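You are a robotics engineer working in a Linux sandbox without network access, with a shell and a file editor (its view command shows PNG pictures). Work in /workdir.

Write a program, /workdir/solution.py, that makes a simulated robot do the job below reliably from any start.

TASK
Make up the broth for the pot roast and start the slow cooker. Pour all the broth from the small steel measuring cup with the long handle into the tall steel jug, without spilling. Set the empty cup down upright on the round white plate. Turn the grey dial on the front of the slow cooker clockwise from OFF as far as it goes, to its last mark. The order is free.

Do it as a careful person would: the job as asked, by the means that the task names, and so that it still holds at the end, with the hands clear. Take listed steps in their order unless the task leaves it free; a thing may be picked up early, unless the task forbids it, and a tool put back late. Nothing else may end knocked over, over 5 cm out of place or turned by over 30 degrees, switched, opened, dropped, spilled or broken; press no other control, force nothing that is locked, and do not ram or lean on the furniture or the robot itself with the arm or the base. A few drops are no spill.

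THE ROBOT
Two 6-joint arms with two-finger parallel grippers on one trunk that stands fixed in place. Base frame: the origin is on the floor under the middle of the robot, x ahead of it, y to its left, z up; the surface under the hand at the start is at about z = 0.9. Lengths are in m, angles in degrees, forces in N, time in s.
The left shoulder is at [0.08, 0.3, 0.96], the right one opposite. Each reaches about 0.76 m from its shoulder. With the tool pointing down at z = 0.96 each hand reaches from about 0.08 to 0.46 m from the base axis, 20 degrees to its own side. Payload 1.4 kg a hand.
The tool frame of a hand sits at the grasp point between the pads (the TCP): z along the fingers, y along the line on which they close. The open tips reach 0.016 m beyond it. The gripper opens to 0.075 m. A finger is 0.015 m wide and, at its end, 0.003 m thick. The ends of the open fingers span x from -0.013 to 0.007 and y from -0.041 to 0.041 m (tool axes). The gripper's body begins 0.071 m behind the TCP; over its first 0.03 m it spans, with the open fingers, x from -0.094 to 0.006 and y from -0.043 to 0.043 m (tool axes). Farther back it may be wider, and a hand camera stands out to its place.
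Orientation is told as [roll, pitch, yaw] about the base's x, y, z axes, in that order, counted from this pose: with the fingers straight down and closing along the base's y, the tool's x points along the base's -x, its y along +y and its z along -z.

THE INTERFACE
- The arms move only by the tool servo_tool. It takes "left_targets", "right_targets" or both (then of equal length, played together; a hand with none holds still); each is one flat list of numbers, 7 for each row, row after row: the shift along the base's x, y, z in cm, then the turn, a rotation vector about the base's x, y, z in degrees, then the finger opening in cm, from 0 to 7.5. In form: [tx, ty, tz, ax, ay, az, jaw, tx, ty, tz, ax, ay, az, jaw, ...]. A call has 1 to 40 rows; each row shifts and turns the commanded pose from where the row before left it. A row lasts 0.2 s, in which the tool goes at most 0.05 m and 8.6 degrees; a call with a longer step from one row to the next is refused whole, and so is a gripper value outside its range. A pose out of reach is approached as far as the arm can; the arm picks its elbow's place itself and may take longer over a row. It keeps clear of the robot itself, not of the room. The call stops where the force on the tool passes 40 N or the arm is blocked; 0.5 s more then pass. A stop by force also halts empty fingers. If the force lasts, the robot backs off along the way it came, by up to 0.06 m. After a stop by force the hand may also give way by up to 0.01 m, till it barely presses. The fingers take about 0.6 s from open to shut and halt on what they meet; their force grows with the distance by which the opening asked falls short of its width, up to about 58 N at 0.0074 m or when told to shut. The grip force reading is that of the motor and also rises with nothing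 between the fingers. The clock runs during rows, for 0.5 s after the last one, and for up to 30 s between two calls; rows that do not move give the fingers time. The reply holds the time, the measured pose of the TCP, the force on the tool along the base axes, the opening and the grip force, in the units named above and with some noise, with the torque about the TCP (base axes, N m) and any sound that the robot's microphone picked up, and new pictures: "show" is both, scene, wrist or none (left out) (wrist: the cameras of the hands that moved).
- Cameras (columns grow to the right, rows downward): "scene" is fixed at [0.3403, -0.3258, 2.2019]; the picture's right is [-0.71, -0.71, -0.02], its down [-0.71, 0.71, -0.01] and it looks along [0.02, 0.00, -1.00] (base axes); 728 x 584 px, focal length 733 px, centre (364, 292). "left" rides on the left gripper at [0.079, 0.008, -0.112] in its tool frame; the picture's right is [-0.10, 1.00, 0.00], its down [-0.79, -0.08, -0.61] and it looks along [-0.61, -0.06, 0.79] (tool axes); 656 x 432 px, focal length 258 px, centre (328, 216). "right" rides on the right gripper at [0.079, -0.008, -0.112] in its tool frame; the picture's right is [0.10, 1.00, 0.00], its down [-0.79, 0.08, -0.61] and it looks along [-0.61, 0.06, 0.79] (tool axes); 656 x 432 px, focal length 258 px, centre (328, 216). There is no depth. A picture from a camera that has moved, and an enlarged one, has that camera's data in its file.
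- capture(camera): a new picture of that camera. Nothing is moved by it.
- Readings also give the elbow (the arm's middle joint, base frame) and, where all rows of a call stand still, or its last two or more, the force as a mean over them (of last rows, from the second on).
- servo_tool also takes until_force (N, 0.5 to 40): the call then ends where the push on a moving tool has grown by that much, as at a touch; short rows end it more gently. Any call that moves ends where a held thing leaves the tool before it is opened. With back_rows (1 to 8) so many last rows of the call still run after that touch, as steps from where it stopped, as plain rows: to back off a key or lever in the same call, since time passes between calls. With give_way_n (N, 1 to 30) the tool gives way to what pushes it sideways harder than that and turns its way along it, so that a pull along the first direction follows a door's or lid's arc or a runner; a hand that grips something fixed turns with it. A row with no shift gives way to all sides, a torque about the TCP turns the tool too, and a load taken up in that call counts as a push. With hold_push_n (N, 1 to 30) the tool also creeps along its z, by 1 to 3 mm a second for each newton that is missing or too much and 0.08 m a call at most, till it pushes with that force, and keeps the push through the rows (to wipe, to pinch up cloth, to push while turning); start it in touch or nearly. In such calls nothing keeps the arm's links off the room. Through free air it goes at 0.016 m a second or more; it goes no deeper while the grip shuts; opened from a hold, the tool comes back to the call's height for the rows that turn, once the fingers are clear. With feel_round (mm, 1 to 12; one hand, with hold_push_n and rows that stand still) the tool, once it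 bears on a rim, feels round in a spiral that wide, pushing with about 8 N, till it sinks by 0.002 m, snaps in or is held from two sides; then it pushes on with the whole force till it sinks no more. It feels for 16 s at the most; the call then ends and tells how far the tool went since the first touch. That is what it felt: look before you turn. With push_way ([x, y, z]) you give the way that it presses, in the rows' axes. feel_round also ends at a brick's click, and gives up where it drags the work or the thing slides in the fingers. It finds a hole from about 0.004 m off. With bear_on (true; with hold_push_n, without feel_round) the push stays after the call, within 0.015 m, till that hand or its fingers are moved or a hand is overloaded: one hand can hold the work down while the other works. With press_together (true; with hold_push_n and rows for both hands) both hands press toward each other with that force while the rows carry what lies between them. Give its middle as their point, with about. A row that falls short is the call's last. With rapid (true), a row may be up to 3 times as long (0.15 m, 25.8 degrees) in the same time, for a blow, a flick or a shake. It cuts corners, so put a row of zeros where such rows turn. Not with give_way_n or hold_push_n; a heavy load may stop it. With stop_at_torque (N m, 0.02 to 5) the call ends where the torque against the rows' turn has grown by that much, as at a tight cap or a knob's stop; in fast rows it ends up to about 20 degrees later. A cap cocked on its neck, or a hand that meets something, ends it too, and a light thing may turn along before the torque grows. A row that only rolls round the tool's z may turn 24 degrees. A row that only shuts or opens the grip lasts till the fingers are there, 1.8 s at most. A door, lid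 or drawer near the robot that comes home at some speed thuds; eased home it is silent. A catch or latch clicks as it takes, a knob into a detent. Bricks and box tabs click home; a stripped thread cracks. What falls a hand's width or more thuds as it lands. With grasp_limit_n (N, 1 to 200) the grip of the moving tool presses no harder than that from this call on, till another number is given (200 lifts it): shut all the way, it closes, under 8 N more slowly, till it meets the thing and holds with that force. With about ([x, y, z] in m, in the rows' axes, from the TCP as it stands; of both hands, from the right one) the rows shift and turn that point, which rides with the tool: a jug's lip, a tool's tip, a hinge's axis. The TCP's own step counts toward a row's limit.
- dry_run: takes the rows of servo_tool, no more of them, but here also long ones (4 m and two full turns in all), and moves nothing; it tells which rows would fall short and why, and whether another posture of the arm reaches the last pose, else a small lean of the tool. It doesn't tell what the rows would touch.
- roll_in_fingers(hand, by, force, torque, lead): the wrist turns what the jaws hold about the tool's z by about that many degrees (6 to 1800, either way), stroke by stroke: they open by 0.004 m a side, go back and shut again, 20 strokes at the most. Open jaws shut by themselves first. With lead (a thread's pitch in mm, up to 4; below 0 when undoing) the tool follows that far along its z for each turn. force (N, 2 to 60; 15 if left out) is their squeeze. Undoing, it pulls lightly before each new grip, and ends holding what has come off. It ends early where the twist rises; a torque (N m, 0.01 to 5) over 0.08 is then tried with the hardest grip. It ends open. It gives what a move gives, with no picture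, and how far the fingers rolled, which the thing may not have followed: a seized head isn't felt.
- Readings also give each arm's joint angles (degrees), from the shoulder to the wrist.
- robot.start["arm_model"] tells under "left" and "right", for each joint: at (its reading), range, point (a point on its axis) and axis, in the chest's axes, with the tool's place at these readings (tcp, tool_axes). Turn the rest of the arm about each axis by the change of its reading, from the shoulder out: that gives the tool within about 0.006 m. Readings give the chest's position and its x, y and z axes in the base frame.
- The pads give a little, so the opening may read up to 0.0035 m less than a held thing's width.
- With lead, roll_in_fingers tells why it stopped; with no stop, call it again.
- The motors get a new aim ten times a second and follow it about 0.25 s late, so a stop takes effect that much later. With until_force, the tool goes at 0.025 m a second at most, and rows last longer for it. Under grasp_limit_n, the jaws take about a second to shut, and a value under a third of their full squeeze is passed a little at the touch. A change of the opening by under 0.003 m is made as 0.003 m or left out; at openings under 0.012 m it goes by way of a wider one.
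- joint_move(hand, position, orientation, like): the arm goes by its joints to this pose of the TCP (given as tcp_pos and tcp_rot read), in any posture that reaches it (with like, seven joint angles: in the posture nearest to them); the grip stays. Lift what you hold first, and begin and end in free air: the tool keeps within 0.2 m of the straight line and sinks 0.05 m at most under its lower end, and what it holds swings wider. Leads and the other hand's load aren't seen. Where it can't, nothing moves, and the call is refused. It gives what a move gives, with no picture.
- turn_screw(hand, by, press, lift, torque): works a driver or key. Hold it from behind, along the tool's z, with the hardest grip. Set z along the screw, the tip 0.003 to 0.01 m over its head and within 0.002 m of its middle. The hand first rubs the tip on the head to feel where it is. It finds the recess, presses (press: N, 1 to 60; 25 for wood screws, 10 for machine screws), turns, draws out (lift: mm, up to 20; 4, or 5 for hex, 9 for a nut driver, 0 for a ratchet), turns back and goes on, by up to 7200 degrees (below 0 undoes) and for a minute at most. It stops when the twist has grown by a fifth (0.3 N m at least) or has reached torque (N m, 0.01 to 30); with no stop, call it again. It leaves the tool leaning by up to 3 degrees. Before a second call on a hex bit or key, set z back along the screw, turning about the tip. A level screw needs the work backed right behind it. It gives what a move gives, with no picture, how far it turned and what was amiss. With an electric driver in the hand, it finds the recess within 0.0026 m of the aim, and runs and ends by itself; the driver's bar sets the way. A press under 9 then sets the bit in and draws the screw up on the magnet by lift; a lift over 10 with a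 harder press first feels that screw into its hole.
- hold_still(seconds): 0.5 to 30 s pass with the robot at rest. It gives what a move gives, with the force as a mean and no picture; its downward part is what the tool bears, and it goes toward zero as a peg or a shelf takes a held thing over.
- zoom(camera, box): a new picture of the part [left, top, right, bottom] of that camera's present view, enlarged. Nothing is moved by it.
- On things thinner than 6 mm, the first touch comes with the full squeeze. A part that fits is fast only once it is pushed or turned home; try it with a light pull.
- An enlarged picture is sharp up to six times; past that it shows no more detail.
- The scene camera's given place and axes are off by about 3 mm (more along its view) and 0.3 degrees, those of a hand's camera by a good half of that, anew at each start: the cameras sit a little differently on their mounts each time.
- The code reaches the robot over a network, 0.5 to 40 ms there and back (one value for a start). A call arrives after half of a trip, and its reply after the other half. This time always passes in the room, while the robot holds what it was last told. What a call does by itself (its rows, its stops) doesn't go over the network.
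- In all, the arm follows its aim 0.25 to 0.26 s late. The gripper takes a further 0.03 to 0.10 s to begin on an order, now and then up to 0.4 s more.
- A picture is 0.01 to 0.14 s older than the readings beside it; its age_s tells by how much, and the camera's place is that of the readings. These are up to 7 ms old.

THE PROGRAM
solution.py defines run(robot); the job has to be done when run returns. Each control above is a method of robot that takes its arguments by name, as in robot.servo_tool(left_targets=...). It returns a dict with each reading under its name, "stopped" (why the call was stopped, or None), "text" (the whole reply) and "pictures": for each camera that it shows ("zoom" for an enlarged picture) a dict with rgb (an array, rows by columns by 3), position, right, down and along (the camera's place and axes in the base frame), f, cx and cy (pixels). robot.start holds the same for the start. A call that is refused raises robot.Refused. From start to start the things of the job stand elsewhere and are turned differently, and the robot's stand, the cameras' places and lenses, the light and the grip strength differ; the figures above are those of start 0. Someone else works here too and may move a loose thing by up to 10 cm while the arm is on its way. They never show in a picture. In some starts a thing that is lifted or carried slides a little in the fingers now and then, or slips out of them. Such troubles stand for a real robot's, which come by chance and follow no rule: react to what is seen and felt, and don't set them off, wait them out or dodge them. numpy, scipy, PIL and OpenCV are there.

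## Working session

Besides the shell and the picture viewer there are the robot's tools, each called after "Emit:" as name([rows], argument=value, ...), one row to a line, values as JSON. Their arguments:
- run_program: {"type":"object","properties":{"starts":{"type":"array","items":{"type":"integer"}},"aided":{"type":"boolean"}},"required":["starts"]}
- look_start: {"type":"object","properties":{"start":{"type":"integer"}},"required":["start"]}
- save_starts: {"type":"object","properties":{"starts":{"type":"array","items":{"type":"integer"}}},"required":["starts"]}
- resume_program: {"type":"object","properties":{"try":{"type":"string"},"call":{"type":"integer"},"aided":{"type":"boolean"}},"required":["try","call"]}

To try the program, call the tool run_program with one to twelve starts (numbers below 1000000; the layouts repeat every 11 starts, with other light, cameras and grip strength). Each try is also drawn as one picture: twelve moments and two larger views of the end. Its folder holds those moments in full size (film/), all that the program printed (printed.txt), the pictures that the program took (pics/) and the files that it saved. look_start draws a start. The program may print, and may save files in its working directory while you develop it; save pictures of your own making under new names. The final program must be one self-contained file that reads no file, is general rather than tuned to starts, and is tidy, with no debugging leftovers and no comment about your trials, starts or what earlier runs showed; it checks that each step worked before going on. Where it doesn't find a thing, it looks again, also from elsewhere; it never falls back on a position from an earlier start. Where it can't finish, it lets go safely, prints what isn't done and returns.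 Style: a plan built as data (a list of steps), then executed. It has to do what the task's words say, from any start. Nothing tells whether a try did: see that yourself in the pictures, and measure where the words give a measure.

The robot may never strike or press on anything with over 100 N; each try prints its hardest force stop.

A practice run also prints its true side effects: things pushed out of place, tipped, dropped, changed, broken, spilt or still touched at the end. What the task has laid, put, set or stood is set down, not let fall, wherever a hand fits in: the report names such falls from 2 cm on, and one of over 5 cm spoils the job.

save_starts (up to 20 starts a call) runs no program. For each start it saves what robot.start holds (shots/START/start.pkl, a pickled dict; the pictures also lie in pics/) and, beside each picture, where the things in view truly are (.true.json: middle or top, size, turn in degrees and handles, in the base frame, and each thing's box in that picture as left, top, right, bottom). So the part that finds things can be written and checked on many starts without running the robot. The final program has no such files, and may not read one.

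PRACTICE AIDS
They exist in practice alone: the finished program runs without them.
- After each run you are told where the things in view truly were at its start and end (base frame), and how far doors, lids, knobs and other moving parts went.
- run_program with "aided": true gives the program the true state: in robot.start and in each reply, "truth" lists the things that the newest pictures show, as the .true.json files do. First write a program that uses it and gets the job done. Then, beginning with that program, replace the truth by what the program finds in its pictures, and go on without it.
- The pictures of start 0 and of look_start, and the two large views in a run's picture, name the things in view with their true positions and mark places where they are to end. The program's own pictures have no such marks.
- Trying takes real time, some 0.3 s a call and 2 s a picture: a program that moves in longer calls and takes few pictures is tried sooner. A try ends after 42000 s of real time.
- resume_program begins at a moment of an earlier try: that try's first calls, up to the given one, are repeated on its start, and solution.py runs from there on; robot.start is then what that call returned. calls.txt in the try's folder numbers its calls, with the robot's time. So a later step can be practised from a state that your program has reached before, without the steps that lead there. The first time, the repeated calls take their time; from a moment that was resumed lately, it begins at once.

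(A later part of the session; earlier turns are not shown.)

Emit:
run_program(starts=[150,151,152,153,154,155,156,157,158,159,160], aided=false)

```text
start 150: the program ran to its end; ended at 239 s after 137 calls; force stops 0; side effects: none; picture: runs/037_start150/film.png
truly, at the start (base frame, m): measuring cup middle [0.605, 0.074, 0.926], turned -3.0 degrees; steel jug middle [0.659, -0.257, 0.964], turned 39.0 degrees; side plate middle [0.594, 0.272, 0.91], turned -170.0 degrees; heat dial middle [0.786, -0.205, 0.972], turned to -60.0 degrees (shut -60.0, open 60.0); top drawer unit drawer middle [0.712, 0.362, 0.779], slid to 0.0 (shut 0.0, open 0.475); right pantry cupboard door middle [0.514, -0.399, 0.511], turned to 0.0 degrees (shut 0.0, open 108.0); second drawer unit drawer middle [0.712, 0.362, 0.635], slid to 0.0 (shut 0.0, open 0.475); red potato middle [0.813, 0.339, 0.939], turned -45.0 degrees; left pantry cupboard door middle [0.514, -0.101, 0.511], turned to 0.0 degrees (shut 0.0, open 108.0)
truly, at the end (base frame, m): measuring cup middle [0.592, 0.229, 0.932], turned -92.0 degrees; steel jug middle [0.661, -0.262, 0.964], turned 43.0 degrees; side plate middle [0.594, 0.272, 0.91], turned -170.0 degrees; heat dial middle [0.786, -0.205, 0.972], turned to 60.0 degrees (shut -60.0, open 60.0)
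truly, parts that move: heat dial turns from -60 (shut) to 60 (open) degrees: -60 at the start, -60 to 60 on the way, 60 at the end; top drawer unit drawer slides from 0 (shut) to 475 (open) mm: 0 at the start, 0 to 0 on the way, 0 at the end; right pantry cupboard door turns from 0 (shut) to 108 (open) degrees: 0 at the start, 0 to 0 on the way, 0 at the end; second drawer unit drawer slides from 0 (shut) to 475 (open) mm: 0 at the start, 0 to 0 on the way, 0 at the end; left pantry cupboard door turns from 0 (shut) to 108 (open) degrees: 0 at the start, 0 to 0 on the way, 0 at the end; dial turns from 0 (shut) to 355 (open) degrees: 0 at the start, 0 to 0 on the way, 0 at the end; timer key slides from 0 (shut) to 2 (open) mm: -0 at the start, -0 to -0 on the way, -0 at the end; clear key slides from 0 (shut) to 2 (open) mm: -0 at the start, -0 to -0 on the way, -0 at the end

start 151: the program ran to its end; ended at 184 s after 116 calls; force stops 0; side effects: none; picture: runs/037_start151/film.png
truly, at the start (base frame, m): measuring cup middle [0.657, 0.046, 0.926], turned 107.0 degrees; steel jug middle [0.601, -0.156, 0.964], turned 125.0 degrees; side plate middle [0.562, 0.352, 0.91], turned 170.0 degrees; heat dial middle [0.786, -0.205, 0.972], turned to -60.0 degrees (shut -60.0, open 60.0); top drawer unit drawer middle [0.712, 0.362, 0.779], slid to 0.0 (shut 0.0, open 0.475); right pantry cupboard door middle [0.514, -0.399, 0.511], turned to 0.0 degrees (shut 0.0, open 108.0); second drawer unit drawer middle [0.712, 0.362, 0.635], slid to 0.0 (shut 0.0, open 0.475); left pantry cupboard door middle [0.514, -0.101, 0.511], turned to 0.0 degrees (shut 0.0, open 108.0)
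truly, at the end (base frame, m): measuring cup middle [0.548, 0.394, 0.932], turned 110.0 degrees; steel jug middle [0.606, -0.167, 0.964], turned 123.0 degrees; side plate middle [0.562, 0.352, 0.91], turned 170.0 degrees; heat dial middle [0.786, -0.205, 0.972], turned to 60.0 degrees (shut -60.0, open 60.0)
truly, parts that move: heat dial turns from -60 (shut) to 60 (open) degrees: -60 at the start, -60 to 60 on the way, 60 at the end; top drawer unit drawer slides from 0 (shut) to 475 (open) mm: 0 at the start, 0 to 0 on the way, 0 at the end; right pantry cupboard door turns from 0 (shut) to 108 (open) degrees: 0 at the start, 0 to 0 on the way, 0 at the end; second drawer unit drawer slides from 0 (shut) to 475 (open) mm: 0 at the start, 0 to 0 on the way, 0 at the end; left pantry cupboard door turns from 0 (shut) to 108 (open) degrees: 0 at the start, 0 to 0 on the way, 0 at the end; dial turns from 0 (shut) to 355 (open) degrees: 0 at the start, 0 to 0 on the way, 0 at the end; timer key slides from 0 (shut) to 2 (open) mm: -0 at the start, -0 to -0 on the way, -0 at the end; clear key slides from 0 (shut) to 2 (open) mm: -0 at the start, -0 to -0 on the way, -0 at the end

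start 152: the program ran to its end; ended at 193 s after 119 calls; force stops 0; side effects: none; picture: runs/037_start152/film.png
truly, at the start (base frame, m): measuring cup middle [0.574, -0.009, 0.926], turned -151.0 degrees; steel jug middle [0.649, -0.313, 0.964], turned 167.0 degrees; side plate middle [0.553, 0.18, 0.91], turned -90.0 degrees; heat dial middle [0.786, -0.305, 0.972], turned to -60.0 degrees (shut -60.0, open 60.0); top drawer unit drawer middle [0.712, 0.262, 0.779], slid to 0.0 (shut 0.0, open 0.475); red potato middle [0.746, 0.285, 0.939], turned -45.0 degrees; red potato middle [0.761, 0.382, 0.939], turned -61.0 degrees; second drawer unit drawer middle [0.712, 0.262, 0.635], slid to 0.0 (shut 0.0, open 0.475); left pantry cupboard door middle [0.514, -0.201, 0.511], turned to 0.0 degrees (shut 0.0, open 108.0); timer key middle [0.795, -0.369, 0.963], slid to -0.0 (shut 0.0, open 0.002); clear key middle [0.795, -0.408, 0.963], slid to -0.0 (shut 0.0, open 0.002); wooden board middle [0.808, 0.415, 0.911], turned -87.0 degrees; red potato middle [0.821, 0.29, 0.941], turned 16.0 degrees; red potato middle [0.824, 0.371, 0.936], turned -72.0 degrees; right pantry cupboard door middle [0.514, -0.499, 0.511], turned to 0.0 degrees (shut 0.0, open 108.0); bay leaf middle [0.758, 0.035, 0.905], turned -86.0 degrees
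truly, at the end (base frame, m): measuring cup middle [0.508, 0.179, 0.932], turned -175.0 degrees; steel jug middle [0.642, -0.308, 0.964], turned 170.0 degrees; side plate middle [0.553, 0.18, 0.91], turned -90.0 degrees; heat dial middle [0.786, -0.305, 0.972], turned to 60.0 degrees (shut -60.0, open 60.0)
truly, parts that move: heat dial turns from -60 (shut) to 60 (open) degrees: -60 at the start, -60 to 60 on the way, 60 at the end; top drawer unit drawer slides from 0 (shut) to 475 (open) mm: 0 at the start, 0 to 0 on the way, 0 at the end; second drawer unit drawer slides from 0 (shut) to 475 (open) mm: 0 at the start, 0 to 0 on the way, 0 at the end; left pantry cupboard door turns from 0 (shut) to 108 (open) degrees: 0 at the start, 0 to 0 on the way, 0 at the end; timer key slides from 0 (shut) to 2 (open) mm: -0 at the start, -0 to -0 on the way, -0 at the end; clear key slides from 0 (shut) to 2 (open) mm: -0 at the start, -0 to -0 on the way, -0 at the end; right pantry cupboard door turns from 0 (shut) to 108 (open) degrees: 0 at the start, 0 to 0 on the way, 0 at the end; dial turns from 0 (shut) to 355 (open) degrees: 0 at the start, 0 to 0 on the way, 0 at the end

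start 153: the program ran to its end; ended at 271 s after 165 calls; force stops 0; side effects: spilled 70 ml or g; something was spilt; picture: runs/037_start153/film.png
truly, at the start (base frame, m): measuring cup middle [0.691, -0.033, 0.926], turned -85.0 degrees; steel jug middle [0.603, -0.23, 0.964], turned -74.0 degrees; side plate middle [0.585, 0.201, 0.91], turned -88.0 degrees; heat dial middle [0.786, -0.255, 0.972], turned to -60.0 degrees (shut -60.0, open 60.0); top drawer unit drawer middle [0.712, 0.312, 0.779], slid to 0.0 (shut 0.0, open 0.475); second drawer unit drawer middle [0.712, 0.312, 0.635], slid to 0.0 (shut 0.0, open 0.475); left pantry cupboard door middle [0.514, -0.151, 0.511], turned to 0.0 degrees (shut 0.0, open 108.0); right pantry cupboard door middle [0.514, -0.449, 0.511], turned to 0.0 degrees (shut 0.0, open 108.0)
truly, at the end (base frame, m): measuring cup middle [0.597, 0.162, 0.932], turned -74.0 degrees; steel jug middle [0.597, -0.225, 0.964], turned -71.0 degrees; side plate middle [0.585, 0.201, 0.91], turned -88.0 degrees; heat dial middle [0.786, -0.255, 0.972], turned to 60.0 degrees (shut -60.0, open 60.0)
truly, parts that move: heat dial turns from -60 (shut) to 60 (open) degrees: -60 at the start, -60 to 60 on the way, 60 at the end; top drawer unit drawer slides from 0 (shut) to 475 (open) mm: 0 at the start, 0 to 0 on the way, 0 at the end; second drawer unit drawer slides from 0 (shut) to 475 (open) mm: 0 at the start, 0 to 0 on the way, 0 at the end; left pantry cupboard door turns from 0 (shut) to 108 (open) degrees: 0 at the start, 0 to 0 on the way, 0 at the end; right pantry cupboard door turns from 0 (shut) to 108 (open) degrees: 0 at the start, 0 to 0 on the way, 0 at the end; timer key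 slides from 0 (shut) to 2 (open) mm: -0 at the start, -0 to -0 on the way, -0 at the end; clear key slides from 0 (shut) to 2 (open) mm: -0 at the start, -0 to -0 on the way, -0 at the end; dial turns from 0 (shut) to 355 (open) degrees: 0 at the start, 0 to 0 on the way, 0 at the end
Trying to pour the broth into the jug: the right arm was stopped: stopped in row 9 (right hand): the held thing left the tool; the commanded pose is now the measured one.

start 154: the program ran to its end; ended at 187 s after 124 calls; force stops 0; side effects: none; picture: runs/037_start154/film.png
truly, at the start (base frame, m): measuring cup middle [0.458, -0.442, 0.926], turned -95.0 degrees; steel jug middle [0.316, -0.654, 0.964], turned 159.0 degrees; side plate middle [0.6, -0.249, 0.91], turned 45.0 degrees; heat dial middle [0.375, -0.736, 0.972], turned to -60.0 degrees (shut -60.0, open 60.0); timer key middle [0.337, -0.788, 0.963], slid to -0.0 (shut 0.0, open 0.002); onion piece middle [0.405, -0.824, 1.066], turned -51.0 degrees; onion piece middle [0.461, -0.775, 1.065], turned 153.0 degrees; onion piece middle [0.407, -0.857, 1.066], turned -173.0 degrees
truly, at the end (base frame, m): measuring cup middle [0.586, -0.295, 0.932], turned -95.0 degrees; steel jug middle [0.31, -0.649, 0.964], turned 157.0 degrees; side plate middle [0.6, -0.249, 0.91], turned 45.0 degrees; heat dial middle [0.375, -0.736, 0.972], turned to 60.0 degrees (shut -60.0, open 60.0); clear key middle [0.309, -0.815, 0.963], slid to -0.0 (shut 0.0, open 0.002)
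truly, parts that move: heat dial turns from -60 (shut) to 60 (open) degrees: -60 at the start, -60 to 60 on the way, 60 at the end; timer key slides from 0 (shut) to 2 (open) mm: -0 at the start, -0 to -0 on the way, -0 at the end; clear key slides from 0 (shut) to 2 (open) mm: -0 at the start, -0 to -0 on the way, -0 at the end; dial turns from 0 (shut) to 355 (open) degrees: 0 at the start, 0 to 0 on the way, 0 at the end; top drawer unit drawer slides from 0 (shut) to 475 (open) mm: 0 at the start, 0 to 0 on the way, 0 at the end; second drawer unit drawer slides from 0 (shut) to 475 (open) mm: 0 at the start, 0 to 0 on the way, 0 at the end; crockery cupboard drawer slides from 0 (shut) to 475 (open) mm: 0 at the start, 0 to 0 on the way, 0 at the end

start 155: the program ran to its end; ended at 175 s after 117 calls; force stops 0; side effects: spilled 3 ml or g; something was spilt; picture: runs/037_start155/film.png
truly, at the start (base frame, m): measuring cup middle [0.45, -0.119, 0.926], turned 163.0 degrees; steel jug middle [0.466, -0.283, 0.964], turned 83.0 degrees; side plate middle [0.542, 0.141, 0.91], turned 78.0 degrees; heat dial middle [0.686, -0.405, 0.972], turned to -60.0 degrees (shut -60.0, open 60.0); top drawer unit drawer middle [0.612, 0.162, 0.779], slid to 0.0 (shut 0.0, open 0.475); left pantry cupboard door middle [0.414, -0.301, 0.511], turned to 0.0 degrees (shut 0.0, open 108.0); second drawer unit drawer middle [0.612, 0.162, 0.635], slid to 0.0 (shut 0.0, open 0.475); timer key middle [0.695, -0.469, 0.963], slid to -0.0 (shut 0.0, open 0.002); clear key middle [0.695, -0.508, 0.963], slid to -0.0 (shut 0.0, open 0.002)
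truly, at the end (base frame, m): measuring cup middle [0.508, 0.114, 0.932], turned -144.0 degrees; steel jug middle [0.464, -0.287, 0.964], turned 79.0 degrees; side plate middle [0.542, 0.141, 0.91], turned 78.0 degrees; heat dial middle [0.686, -0.405, 0.972], turned to 60.0 degrees (shut -60.0, open 60.0)
truly, parts that move: heat dial turns from -60 (shut) to 60 (open) degrees: -60 at the start, -60 to 60 on the way, 60 at the end; top drawer unit drawer slides from 0 (shut) to 475 (open) mm: 0 at the start, 0 to 0 on the way, 0 at the end; left pantry cupboard door turns from 0 (shut) to 108 (open) degrees: 0 at the start, 0 to 0 on the way, 0 at the end; second drawer unit drawer slides from 0 (shut) to 475 (open) mm: 0 at the start, 0 to 0 on the way, 0 at the end; timer key slides from 0 (shut) to 2 (open) mm: -0 at the start, -0 to -0 on the way, -0 at the end; clear key slides from 0 (shut) to 2 (open) mm: -0 at the start, -0 to -0 on the way, -0 at the end; dial turns from 0 (shut) to 355 (open) degrees: 0 at the start, 0 to 0 on the way, 0 at the end

start 156: the program ran to its end; ended at 178 s after 113 calls; force stops 0; side effects: none; picture: runs/037_start156/film.png
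truly, at the start (base frame, m): measuring cup middle [0.471, 0.08, 0.926], turned 174.0 degrees; steel jug middle [0.54, -0.195, 0.964], turned 56.0 degrees; side plate middle [0.46, 0.28, 0.91], turned -90.0 degrees; heat dial middle [0.686, -0.205, 0.972], turned to -60.0 degrees (shut -60.0, open 60.0); top drawer unit drawer middle [0.612, 0.362, 0.779], slid to 0.0 (shut 0.0, open 0.475); bay leaf middle [0.665, 0.135, 0.905], turned -86.0 degrees; red potato middle [0.653, 0.385, 0.939], turned -45.0 degrees; herb dish middle [0.68, 0.135, 0.909], turned -90.0 degrees; right pantry cupboard door middle [0.414, -0.399, 0.511], turned to 0.0 degrees (shut 0.0, open 108.0); bay leaf middle [0.694, 0.135, 0.905], turned -95.0 degrees; second drawer unit drawer middle [0.612, 0.362, 0.635], slid to 0.0 (shut 0.0, open 0.475); kitchen timer middle [0.73, 0.26, 0.917], turned -78.0 degrees; dial middle [0.73, 0.26, 0.948], turned to 0.0 degrees (shut 0.0, open 355.0); left pantry cupboard door middle [0.414, -0.101, 0.511], turned to 0.0 degrees (shut 0.0, open 108.0); red potato middle [0.668, 0.482, 0.939], turned -61.0 degrees
truly, at the end (base frame, m): measuring cup middle [0.421, 0.268, 0.932], turned -162.0 degrees; steel jug middle [0.54, -0.2, 0.964], turned 62.0 degrees; side plate middle [0.46, 0.28, 0.91], turned -90.0 degrees; heat dial middle [0.686, -0.205, 0.972], turned to 60.0 degrees (shut -60.0, open 60.0)
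truly, parts that move: heat dial turns from -60 (shut) to 60 (open) degrees: -60 at the start, -60 to 60 on the way, 60 at the end; top drawer unit drawer slides from 0 (shut) to 475 (open) mm: 0 at the start, 0 to 0 on the way, 0 at the end; right pantry cupboard door turns from 0 (shut) to 108 (open) degrees: 0 at the start, 0 to 0 on the way, 0 at the end; second drawer unit drawer slides from 0 (shut) to 475 (open) mm: 0 at the start, 0 to 0 on the way, 0 at the end; dial turns from 0 (shut) to 355 (open) degrees: 0 at the start, 0 to 0 on the way, 0 at the end; left pantry cupboard door turns from 0 (shut) to 108 (open) degrees: 0 at the start, 0 to 0 on the way, 0 at the end; timer key slides from 0 (shut) to 2 (open) mm: -0 at the start, -0 to -0 on the way, -0 at the end; clear key slides from 0 (shut) to 2 (open) mm: -0 at the start, -0 to -0 on the way, -0 at the end

start 157: the program ran to its end; ended at 199 s after 119 calls; force stops 0; side effects: none; picture: runs/037_start157/film.png
truly, at the start (base frame, m): measuring cup middle [0.649, 0.07, 0.926], turned -92.0 degrees; steel jug middle [0.584, -0.146, 0.964], turned -113.0 degrees; side plate middle [0.587, 0.34, 0.91], turned -178.0 degrees; heat dial middle [0.786, -0.205, 0.972], turned to -60.0 degrees (shut -60.0, open 60.0); top drawer unit drawer middle [0.712, 0.362, 0.779], slid to 0.0 (shut 0.0, open 0.475); right pantry cupboard door middle [0.514, -0.399, 0.511], turned to 0.0 degrees (shut 0.0, open 108.0); second drawer unit drawer middle [0.712, 0.362, 0.635], slid to 0.0 (shut 0.0, open 0.475); red potato middle [0.813, 0.347, 0.939], turned -45.0 degrees; left pantry cupboard door middle [0.514, -0.101, 0.511], turned to 0.0 degrees (shut 0.0, open 108.0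)
truly, at the end (base frame, m): measuring cup middle [0.586, 0.285, 0.932], turned -82.0 degrees; steel jug middle [0.589, -0.154, 0.964], turned -113.0 degrees; side plate middle [0.587, 0.34, 0.91], turned -178.0 degrees; heat dial middle [0.786, -0.205, 0.972], turned to 60.0 degrees (shut -60.0, open 60.0)
truly, parts that move: heat dial turns from -60 (shut) to 60 (open) degrees: -60 at the start, -60 to 60 on the way, 60 at the end; top drawer unit drawer slides from 0 (shut) to 475 (open) mm: 0 at the start, 0 to 0 on the way, 0 at the end; right pantry cupboard door turns from 0 (shut) to 108 (open) degrees: 0 at the start, 0 to 0 on the way, 0 at the end; second drawer unit drawer slides from 0 (shut) to 475 (open) mm: 0 at the start, 0 to 0 on the way, 0 at the end; left pantry cupboard door turns from 0 (shut) to 108 (open) degrees: 0 at the start, 0 to 0 on the way, 0 at the end; dial turns from 0 (shut) to 355 (open) degrees: 0 at the start, 0 to 0 on the way, 0 at the end; clear key slides from 0 (shut) to 2 (open) mm: -0 at the start, -0 to -0 on the way, -0 at the end; timer key slides from 0 (shut) to 2 (open) mm: -0 at the start, -0 to -0 on the way, -0 at the end

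start 158: the program ran to its end; ended at 307 s after 182 calls; force stops 0; side effects: none; picture: runs/037_start158/film.png
truly, at the start (base frame, m): measuring cup middle [0.649, 0.073, 0.926], turned 86.0 degrees; steel jug middle [0.675, -0.16, 0.964], turned 89.0 degrees; side plate middle [0.61, 0.282, 0.91], turned 85.0 degrees; heat dial middle [0.786, -0.255, 0.972], turned to -60.0 degrees (shut -60.0, open 60.0); top drawer unit drawer middle [0.712, 0.312, 0.779], slid to 0.0 (shut 0.0, open 0.475); second drawer unit drawer middle [0.712, 0.312, 0.635], slid to 0.0 (shut 0.0, open 0.475); timer key middle [0.795, -0.319, 0.963], slid to -0.0 (shut 0.0, open 0.002); clear key middle [0.795, -0.358, 0.963], slid to -0.0 (shut 0.0, open 0.002); red potato middle [0.813, 0.294, 0.939], turned -45.0 degrees; left pantry cupboard door middle [0.514, -0.151, 0.511], turned to 0.0 degrees (shut 0.0, open 108.0); right pantry cupboard door middle [0.514, -0.449, 0.511], turned to 0.0 degrees (shut 0.0, open 108.0); red potato middle [0.828, 0.391, 0.939], turned -61.0 degrees
truly, at the end (base frame, m): measuring cup middle [0.572, 0.286, 0.932], turned 180.0 degrees; steel jug middle [0.647, -0.152, 0.964], turned 103.0 degrees; side plate middle [0.61, 0.282, 0.91], turned 85.0 degrees; heat dial middle [0.786, -0.255, 0.972], turned to 60.0 degrees (shut -60.0, open 60.0)
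truly, parts that move: heat dial turns from -60 (shut) to 60 (open) degrees: -60 at the start, -60 to 60 on the way, 60 at the end; top drawer unit drawer slides from 0 (shut) to 475 (open) mm: 0 at the start, 0 to 0 on the way, 0 at the end; second drawer unit drawer slides from 0 (shut) to 475 (open) mm: 0 at the start, 0 to 0 on the way, 0 at the end; timer key slides from 0 (shut) to 2 (open) mm: -0 at the start, -0 to -0 on the way, -0 at the end; clear key slides from 0 (shut) to 2 (open) mm: -0 at the start, -0 to -0 on the way, -0 at the end; left pantry cupboard door turns from 0 (shut) to 108 (open) degrees: 0 at the start, 0 to 0 on the way, 0 at the end; right pantry cupboard door turns from 0 (shut) to 108 (open) degrees: 0 at the start, 0 to 0 on the way, 0 at the end; dial turns from 0 (shut) to 355 (open) degrees: 0 at the start, 0 to 0 on the way, 0 at the end
Trying to turn the dial to its last mark: the right arm was stopped: stopped in row 30 (right hand): the held thing left the tool; the commanded pose is now the measured one.

start 159: the program ran to its end; ended at 234 s after 139 calls; force stops 0; side effects: none; picture: runs/037_start159/film.png
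truly, at the start (base frame, m): measuring cup middle [0.603, -0.009, 0.926], turned 5.0 degrees; steel jug middle [0.631, -0.182, 0.964], turned -44.0 degrees; side plate middle [0.598, 0.278, 0.91], turned 30.0 degrees; heat dial middle [0.786, -0.255, 0.972], turned to -60.0 degrees (shut -60.0, open 60.0); top drawer unit drawer middle [0.712, 0.312, 0.779], slid to 0.0 (shut 0.0, open 0.475); second drawer unit drawer middle [0.712, 0.312, 0.635], slid to 0.0 (shut 0.0, open 0.475); red potato middle [0.813, 0.287, 0.939], turned -45.0 degrees; left pantry cupboard door middle [0.514, -0.151, 0.511], turned to 0.0 degrees (shut 0.0, open 108.0); right pantry cupboard door middle [0.514, -0.449, 0.511], turned to 0.0 degrees (shut 0.0, open 108.0); red potato middle [0.828, 0.384, 0.939], turned -61.0 degrees
truly, at the end (base frame, m): measuring cup middle [0.546, 0.284, 0.932], turned 166.0 degrees; steel jug middle [0.637, -0.185, 0.964], turned -41.0 degrees; side plate middle [0.598, 0.278, 0.91], turned 30.0 degrees; heat dial middle [0.786, -0.255, 0.972], turned to 60.0 degrees (shut -60.0, open 60.0)
truly, parts that move: heat dial turns from -60 (shut) to 60 (open) degrees: -60 at the start, -60 to 60 on the way, 60 at the end; top drawer unit drawer slides from 0 (shut) to 475 (open) mm: 0 at the start, 0 to 0 on the way, 0 at the end; second drawer unit drawer slides from 0 (shut) to 475 (open) mm: 0 at the start, 0 to 0 on the way, 0 at the end; left pantry cupboard door turns from 0 (shut) to 108 (open) degrees: 0 at the start, 0 to 0 on the way, 0 at the end; right pantry cupboard door turns from 0 (shut) to 108 (open) degrees: 0 at the start, 0 to 0 on the way, 0 at the end; dial turns from 0 (shut) to 355 (open) degrees: 0 at the start,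 0 to 0 on the way, 0 at the end; timer key slides from 0 (shut) to 2 (open) mm: -0 at the start, -0 to -0 on the way, -0 at the end; clear key slides from 0 (shut) to 2 (open) mm: -0 at the start, -0 to -0 on the way, -0 at the end

start 160: the program ran to its end; ended at 187 s after 118 calls; force stops 0; side effects: none; picture: runs/037_start160/film.png
truly, at the start (base frame, m): measuring cup middle [0.517, 0.063, 0.926], turned 175.0 degrees; steel jug middle [0.48, -0.133, 0.964], turned 52.0 degrees; side plate middle [0.461, 0.28, 0.91], turned -90.0 degrees; heat dial middle [0.686, -0.205, 0.972], turned to -60.0 degrees (shut -60.0, open 60.0); top drawer unit drawer middle [0.612, 0.362, 0.779], slid to 0.0 (shut 0.0, open 0.475); red potato middle [0.654, 0.385, 0.939], turned -45.0 degrees; bay leaf middle [0.666, 0.135, 0.905], turned -86.0 degrees; right pantry cupboard door middle [0.414, -0.399, 0.511], turned to 0.0 degrees (shut 0.0, open 108.0); second drawer unit drawer middle [0.612, 0.362, 0.635], slid to 0.0 (shut 0.0, open 0.475); herb dish middle [0.681, 0.135, 0.909], turned -90.0 degrees; red potato middle [0.669, 0.482, 0.939], turned -61.0 degrees; bay leaf middle [0.695, 0.135, 0.905], turned -95.0 degrees; kitchen timer middle [0.731, 0.26, 0.917], turned -78.0 degrees; dial middle [0.731, 0.26, 0.948], turned to 0.0 degrees (shut 0.0, open 355.0); left pantry cupboard door middle [0.414, -0.101, 0.511], turned to 0.0 degrees (shut 0.0, open 108.0); red potato middle [0.729, 0.39, 0.941], turned 16.0 degrees
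truly, at the end (base frame, m): measuring cup middle [0.425, 0.263, 0.932], turned -157.0 degrees; steel jug middle [0.476, -0.13, 0.964], turned 54.0 degrees; side plate middle [0.461, 0.28, 0.91], turned -90.0 degrees; heat dial middle [0.686, -0.205, 0.972], turned to 60.0 degrees (shut -60.0, open 60.0)
truly, parts that move: heat dial turns from -60 (shut) to 60 (open) degrees: -60 at the start, -60 to 60 on the way, 60 at the end; top drawer unit drawer slides from 0 (shut) to 475 (open) mm: 0 at the start, 0 to 0 on the way, 0 at the end; right pantry cupboard door turns from 0 (shut) to 108 (open) degrees: 0 at the start, 0 to 0 on the way, 0 at the end; second drawer unit drawer slides from 0 (shut) to 475 (open) mm: 0 at the start, 0 to 0 on the way, 0 at the end; dial turns from 0 (shut) to 355 (open) degrees: 0 at the start, 0 to 0 on the way, 0 at the end; left pantry cupboard door turns from 0 (shut) to 108 (open) degrees: 0 at the start, 0 to 0 on the way, 0 at the end; timer key slides from 0 (shut) to 2 (open) mm: -0 at the start, -0 to -0 on the way, -0 at the end; clear key slides from 0 (shut) to 2 (open) mm: -0 at the start, -0 to -0 on the way, -0 at the end
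```

View /workdir/runs/037_start153/film.png

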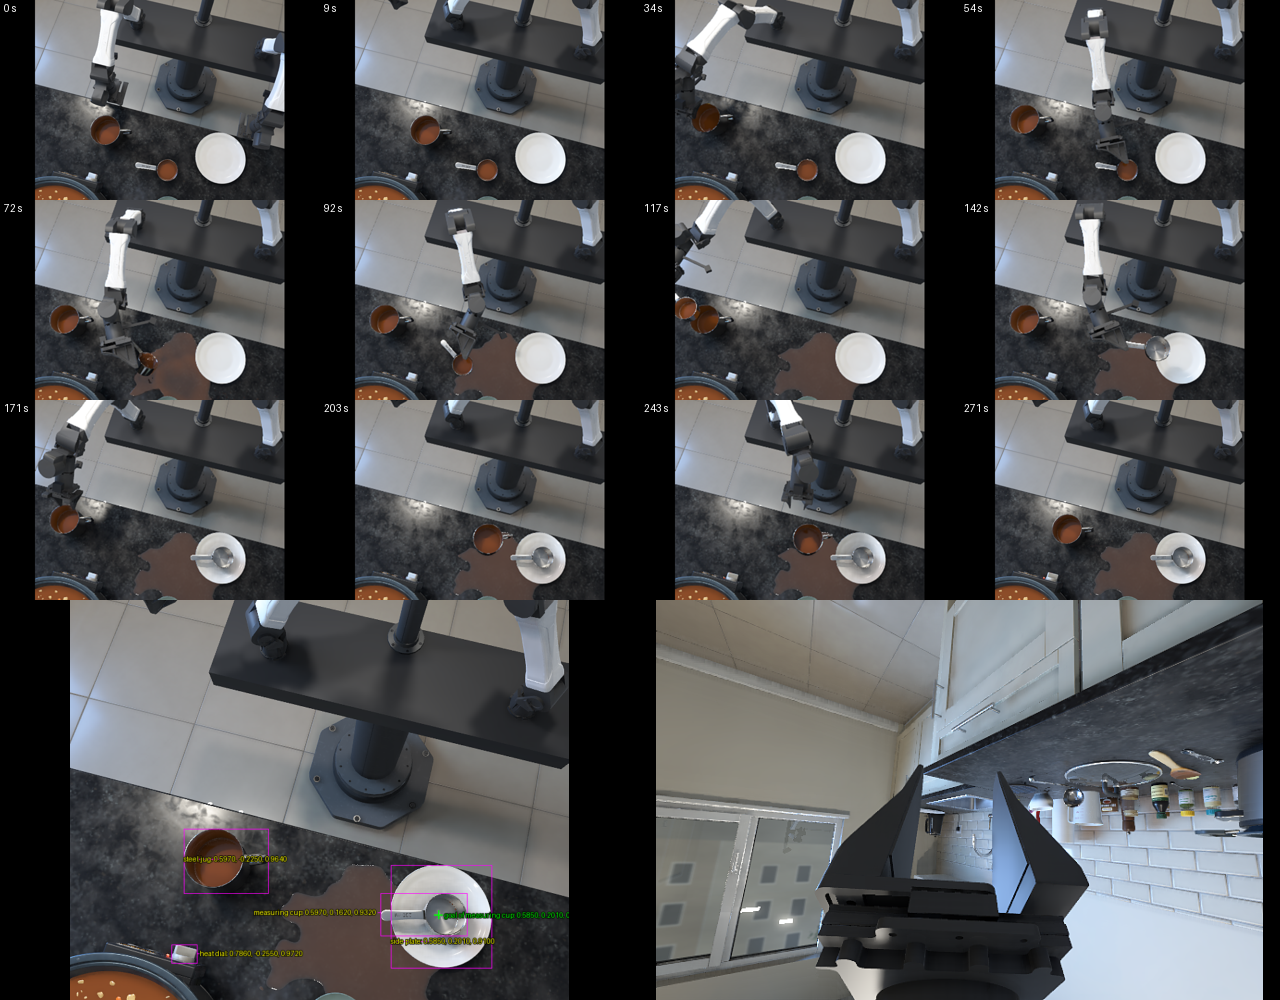

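View /workdir/runs/037_start155/film.png

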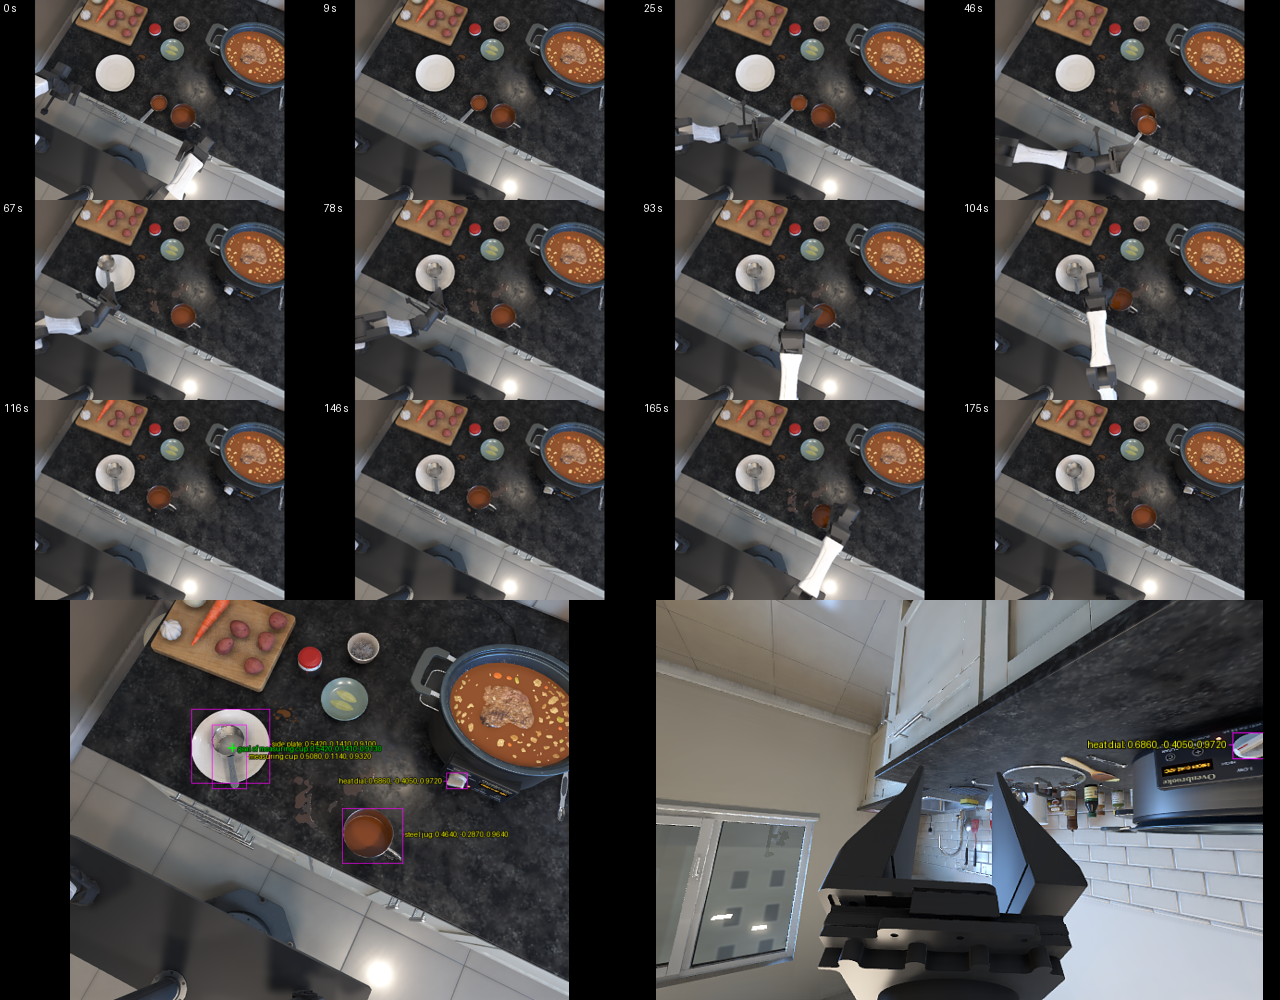

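```bash
cd /workdir; ls runs/037_start153/pics | head -70 | tr '\n' ' '; echo; sed -n 35,75p runs/037_start153/calls.txt | tr '\n' ';'; echo; ls runs/037_start155/pics | tr '\n' ' '; sed -n 10,60p runs/037_start155/calls.txt | tr '\n' ';'
```

```text
000_left.json 000_left.png 000_right.json 000_right.png 000_scene.json 000_scene.png 006_scene.json 006_scene.png 007_zoom.json 007_zoom.png 008_zoom.json 008_zoom.png 009_zoom.json 009_zoom.png 010_zoom.json 010_zoom.png 011_zoom.json 011_zoom.png 012_zoom.json 012_zoom.png 013_zoom.json 013_zoom.png 016_zoom.json 016_zoom.png 017_zoom.json 017_zoom.png 018_zoom.json 018_zoom.png 019_right.json 019_right.png 036_zoom.json 036_zoom.png 037_zoom.json 037_zoom.png 040_zoom.json 040_zoom.png 041_zoom.json 041_zoom.png 042_zoom.json 042_zoom.png 043_right.json 043_right.png 048_zoom.json 048_zoom.png 065_zoom.json 065_zoom.png 066_zoom.json 066_zoom.png 067_zoom.json 067_zoom.png 068_zoom.json 068_zoom.png 071_zoom.json 071_zoom.png 072_zoom.json 072_zoom.png 073_zoom.json 073_zoom.png 074_right.json 074_right.png 080_zoom.json 080_zoom.png 096_zoom.json 096_zoom.png 101_zoom.json 101_zoom.png 102_zoom.json 102_zoom.png 109_zoom.json 109_zoom.png 
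35 54.7 s zoom;36 54.9 s zoom;37 55.0 s capture;38 58.0 s servo_tool;39 59.0 s servo_tool;40 59.9 s servo_tool;41 59.9 s zoom;42 62.4 s servo_tool;43 63.1 s servo_tool;44 64.4 s servo_tool;45 65.3 s servo_tool;46 66.6 s servo_tool;47 68.2 s servo_tool;48 69.3 s servo_tool;49 70.0 s servo_tool;50 72.4 s servo_tool;51 73.7 s servo_tool;52 76.4 s servo_tool;53 77.3 s servo_tool;54 82.9 s servo_tool;55 82.9 s zoom;56 83.0 s zoom;57 83.4 s zoom;58 84.5 s zoom;59 92.2 s servo_tool;60 92.2 s zoom;61 92.6 s zoom;62 92.8 s zoom;63 93.0 s capture;64 96.0 s servo_tool;65 96.9 s servo_tool;66 97.6 s servo_tool;67 98.5 s servo_tool;68 98.5 s zoom;69 101.1 s servo_tool;70 101.8 s servo_tool;71 102.5 s servo_tool;72 104.0 s servo_tool;73 104.9 s servo_tool;74 106.3 s servo_tool;75 107.5 s servo_tool;
000_left.json 000_left.png 000_right.json 000_right.png 000_scene.json 000_scene.png 006_scene.json 006_scene.png 007_zoom.json 007_zoom.png 008_zoom.json 008_zoom.png 009_zoom.json 009_zoom.png 010_zoom.json 010_zoom.png 011_zoom.json 011_zoom.png 012_zoom.json 012_zoom.png 013_zoom.json 013_zoom.png 014_zoom.json 014_zoom.png 017_zoom.json 017_zoom.png 018_zoom.json 018_zoom.png 019_zoom.json 019_zoom.png 020_left.json 020_left.png 026_zoom.json 026_zoom.png 039_zoom.json 039_zoom.png 048_zoom.json 048_zoom.png 049_zoom.json 049_zoom.png 054_zoom.json 054_zoom.png 070_zoom.json 070_zoom.png 071_zoom.json 071_zoom.png 072_zoom.json 072_zoom.png 075_zoom.json 075_zoom.png 076_zoom.json 076_zoom.png 077_zoom.json 077_zoom.png 078_right.json 078_right.png 094_zoom.json 094_zoom.png 096_right.json 096_right.png 097_zoom.json 097_zoom.png 109_right.json 109_right.png 110_zoom.json 110_zoom.png 113_zoom.json 113_zoom.png 115_zoom.json 115_zoom.png 116_zoom.json 116_zoom.png 117_zoom.json 117_zoom.png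 118_right.json 118_right.png 136_zoom.json 136_zoom.png 137_zoom.json 137_zoom.png 138_zoom.json 138_zoom.png 139_zoom.json 139_zoom.png 10 10.9 s zoom;11 11.1 s zoom;12 11.5 s zoom;13 12.5 s zoom;14 20.0 s servo_tool;15 20.1 s zoom;16 20.4 s zoom;17 20.7 s zoom;18 20.8 s capture;19 23.6 s servo_tool;20 24.6 s servo_tool;21 25.3 s servo_tool;22 26.2 s servo_tool;23 26.2 s zoom;24 28.7 s servo_tool;25 30.1 s servo_tool;26 30.8 s servo_tool;27 32.1 s servo_tool;28 33.5 s servo_tool;29 34.4 s servo_tool;30 35.4 s servo_tool;31 41.3 s servo_tool;32 42.0 s servo_tool;33 43.4 s servo_tool;34 43.4 s zoom;35 44.2 s servo_tool;36 45.0 s servo_tool;37 45.7 s servo_tool;38 46.4 s servo_tool;39 54.2 s servo_tool;40 58.1 s servo_tool;41 58.1 s zoom;42 58.3 s zoom;43 67.0 s servo_tool;44 67.7 s servo_tool;45 69.3 s servo_tool;46 69.3 s zoom;47 71.0 s servo_tool;48 71.7 s servo_tool;49 72.8 s servo_tool;50 73.6 s servo_tool;51 74.3 s servo_tool;52 75.1 s servo_tool;53 75.8 s servo_tool;54 76.5 s servo_tool;55 77.9 s servo_tool;56 80.6 s servo_tool;57 81.6 s servo_tool;58 87.1 s servo_tool;59 87.2 s zoom;60 87.4 s zoom;
```

```bash
cd /workdir; cat dev/fake.py; cp -r src src_shallow; cp final.py dev/final_shallow.py; python3 - <<'EOF'
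import cv2
im=cv2.imread('start0/pics/000_right.png')[::-1,::-1]
print(im.shape)
cv2.imwrite('m.png', cv2.resize(im[0:300,140:520],None,fx=3,fy=3,interpolation=cv2.INTER_CUBIC))
EOF
```

```text
"""Offline run of the whole plan with ideal arms and true poses, to test the planners."""
import sys,time,pickle,io,contextlib;sys.path.insert(0,'/workdir/dev')
from col import layout
import glob
for f in sorted(glob.glob('/workdir/src/*.py')): exec(open(f).read())
np.set_printoptions(suppress=True,precision=3,linewidth=160)
def scene_of(i):
    L=layout(i%11);ck=upright(L['piv'],bearing(L['ax']))
    return dict(cooker=ck,dial=ck,jug=upright(np.r_[L['jug'][:2],1.027],bearing(L['jdir'])),cup=upright(np.r_[L['cup'][:2],.951],bearing(L['hdir'])),plate=upright(np.r_[L['plate'][:2],.92]))
W={}
class FakeRobot:
    class Refused(Exception): pass
    def __init__(s,i): s.start=pickle.load(open(f'/workdir/shots/{i%99}/start.pkl','rb'))
def note(x): W['notes'].append(x)
def send(self,moves,pace=GENTLE,pause=0,**o):
    for m in moves:
        self.reading=self.reading.moved(m)
        W['time']+=.2*np.ceil(max(np.linalg.norm(m[:3])/pace[0],np.linalg.norm(m[3:])/pace[1],1e-6)/.2)
        a,slack,_=posture(self.side,self.reading);sp=np.minimum(a-JOINT_LOW,JOINT_HIGH-a)
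        if slack<-.003 or sp.min()<-2: W['bad'].add(f"{W['what']}:{'slack' if slack<-.003 else 'q%d'%(sp.argmin()+1)}")
    W['time']+=.5+.2*pause
    self.gap=self.jaw or W['gap']
    return True
Arm.send=send
Arm.set_down=lambda s,g:s.reach(g)
Cook.capture=lambda s,c:s.overview
Cook.close_up=lambda s,p,r:s.overview
def locate(s,n): s.scene[n]=W['S'][n];return s.scene[n]
Cook.locate=locate
Cook.confirm=lambda *a:None
Cook.sight=lambda s,a,n,p:(None,s.scene[n])
Cook.line_up=lambda s,*a:np.zeros(3)
for n in FINDERS: FINDERS[n]=lambda v,**k:None
find_rim=lambda *a:None
is_broth=lambda c:np.zeros(len(c),bool)
clutter=lambda *a:0.
def dial_angle(v,c): W['dial']=-W['dial'];return W['dial'],2.
def wrapm(name,before=None,after=None):
    f=getattr(Cook,name)
    def g(s,*a,**k):
        W['what']=name
        if before: before(s,*a)
        r=f(s,*a,**k)
        if after: after(s,*a)
        return r
    setattr(Cook,name,g)
lean_of=lambda R: round(float(np.degrees(np.arccos(-R[2,2]))))
def b_take(s,name,arm,grip): W['gap']={'jug':.005,'cup':.002}[name]
wrapm('take',b_take)
wrapm('lift_cup',lambda s,plan:note(f"cup:{plan.side[0]} r{plan.risk:.2f} c{plan.cost:.2f} phi{abs(wrap(bearing(plan.grip.R[:,2])-180)):.0f}"))
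wrapm('move_jug',lambda s,pl:note(f"jug>{s.scene['cooker'].inverse().carry(pl.path[-1].p[None])[0,:2].round(2)}{pl.side[0]} r{pl.risk:.2f}"+('' if s.overview.sees(pl.path[-1].carry(JUG_RIM[:,0])).all() else 'HIDDEN')))
_ps=plan_serve
def plan_serve(*a): r=_ps(*a);W['sr']=r.risk;return r
def b_put(s,pose): W['S'][s.load.name]=pose
wrapm('put_down',b_put)
def a_swing(s,st):
    cup=W['S']['cup'];a=bearing(st.path.p-cup.p);sense=np.sign(wrap(a[-1]-a[-2]))
    tool=st.path[-1];mid=(tool@finger_pusher(tool.R).inverse()).p
    new=bearing(mid-cup.p)+sense*14
    note(f"swing:{st.side[0]} r{st.risk:.2f} {cup.yaw:.0f}>{wrap(new):.0f}");W['S']['cup']=upright(cup.p,new)
wrapm('swing_handle',None,a_swing)
wrapm('rest_cup',lambda s:note('rest'))
wrapm('travel');wrapm('let_go')
_pd=plan_dial
def plan_dial(S): W['gap']=.011;return _pd(S)
_pp=safest
def safest(o,what):
    r=_pp(o,what)
    if what in('pour','move the jug'): note(f'{what[:4]}:{r.side[0]} r{r.risk:.2f}')
    if what=='reach the dial': W['dr']=r.risk
    return r
_pl=plan_look
def plan_look(S,side,pts,tool,jaw):
    t=_pl(S,side,pts,tool,jaw);c=t@HAND_CAMERA;m=pts.mean(0);s=c.inverse().carry(pts)
    if 'LOOK' in __import__('os').environ: note(f"look el{np.degrees(np.arcsin(unit(c.p-m)[2])):.0f} d{np.linalg.norm(c.p-m):.2f} off{np.degrees(np.abs(np.arctan2(s[:,:2],s[:,2:]))).max(0).round()} dip{np.linalg.norm(rotvec(t.R@tool.R.T)):.0f} h{t.p[2]-m[2]:.2f} r{arm_risk(S,side,t,jaw):.2f}")
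    return t
def trial(i,S):
    W.update(S=dict(S),time=0,notes=[],bad=set(),dial=60.,gap=0,what='',dr=0);t=time.time();out=io.StringIO()
    with contextlib.redirect_stdout(out): run(FakeRobot(i))
    msgs=list(dict.fromkeys(out.getvalue().splitlines()))
    print(i,' | '.join(W['notes'][:12]),f"serve r{W.get('sr',0):.2f} dial r{W['dr']:.2f} T{W['time']:.0f} cpu{time.time()-t:.0f}",W['bad'] or '',*['\n     !! '+m for m in msgs],flush=True)
    return not any(m.startswith('Not done') for m in msgs)
if __name__=='__main__':
    for i in map(int,sys.argv[1:] or range(11)): trial(i,scene_of(i))
(432, 656, 3)
```

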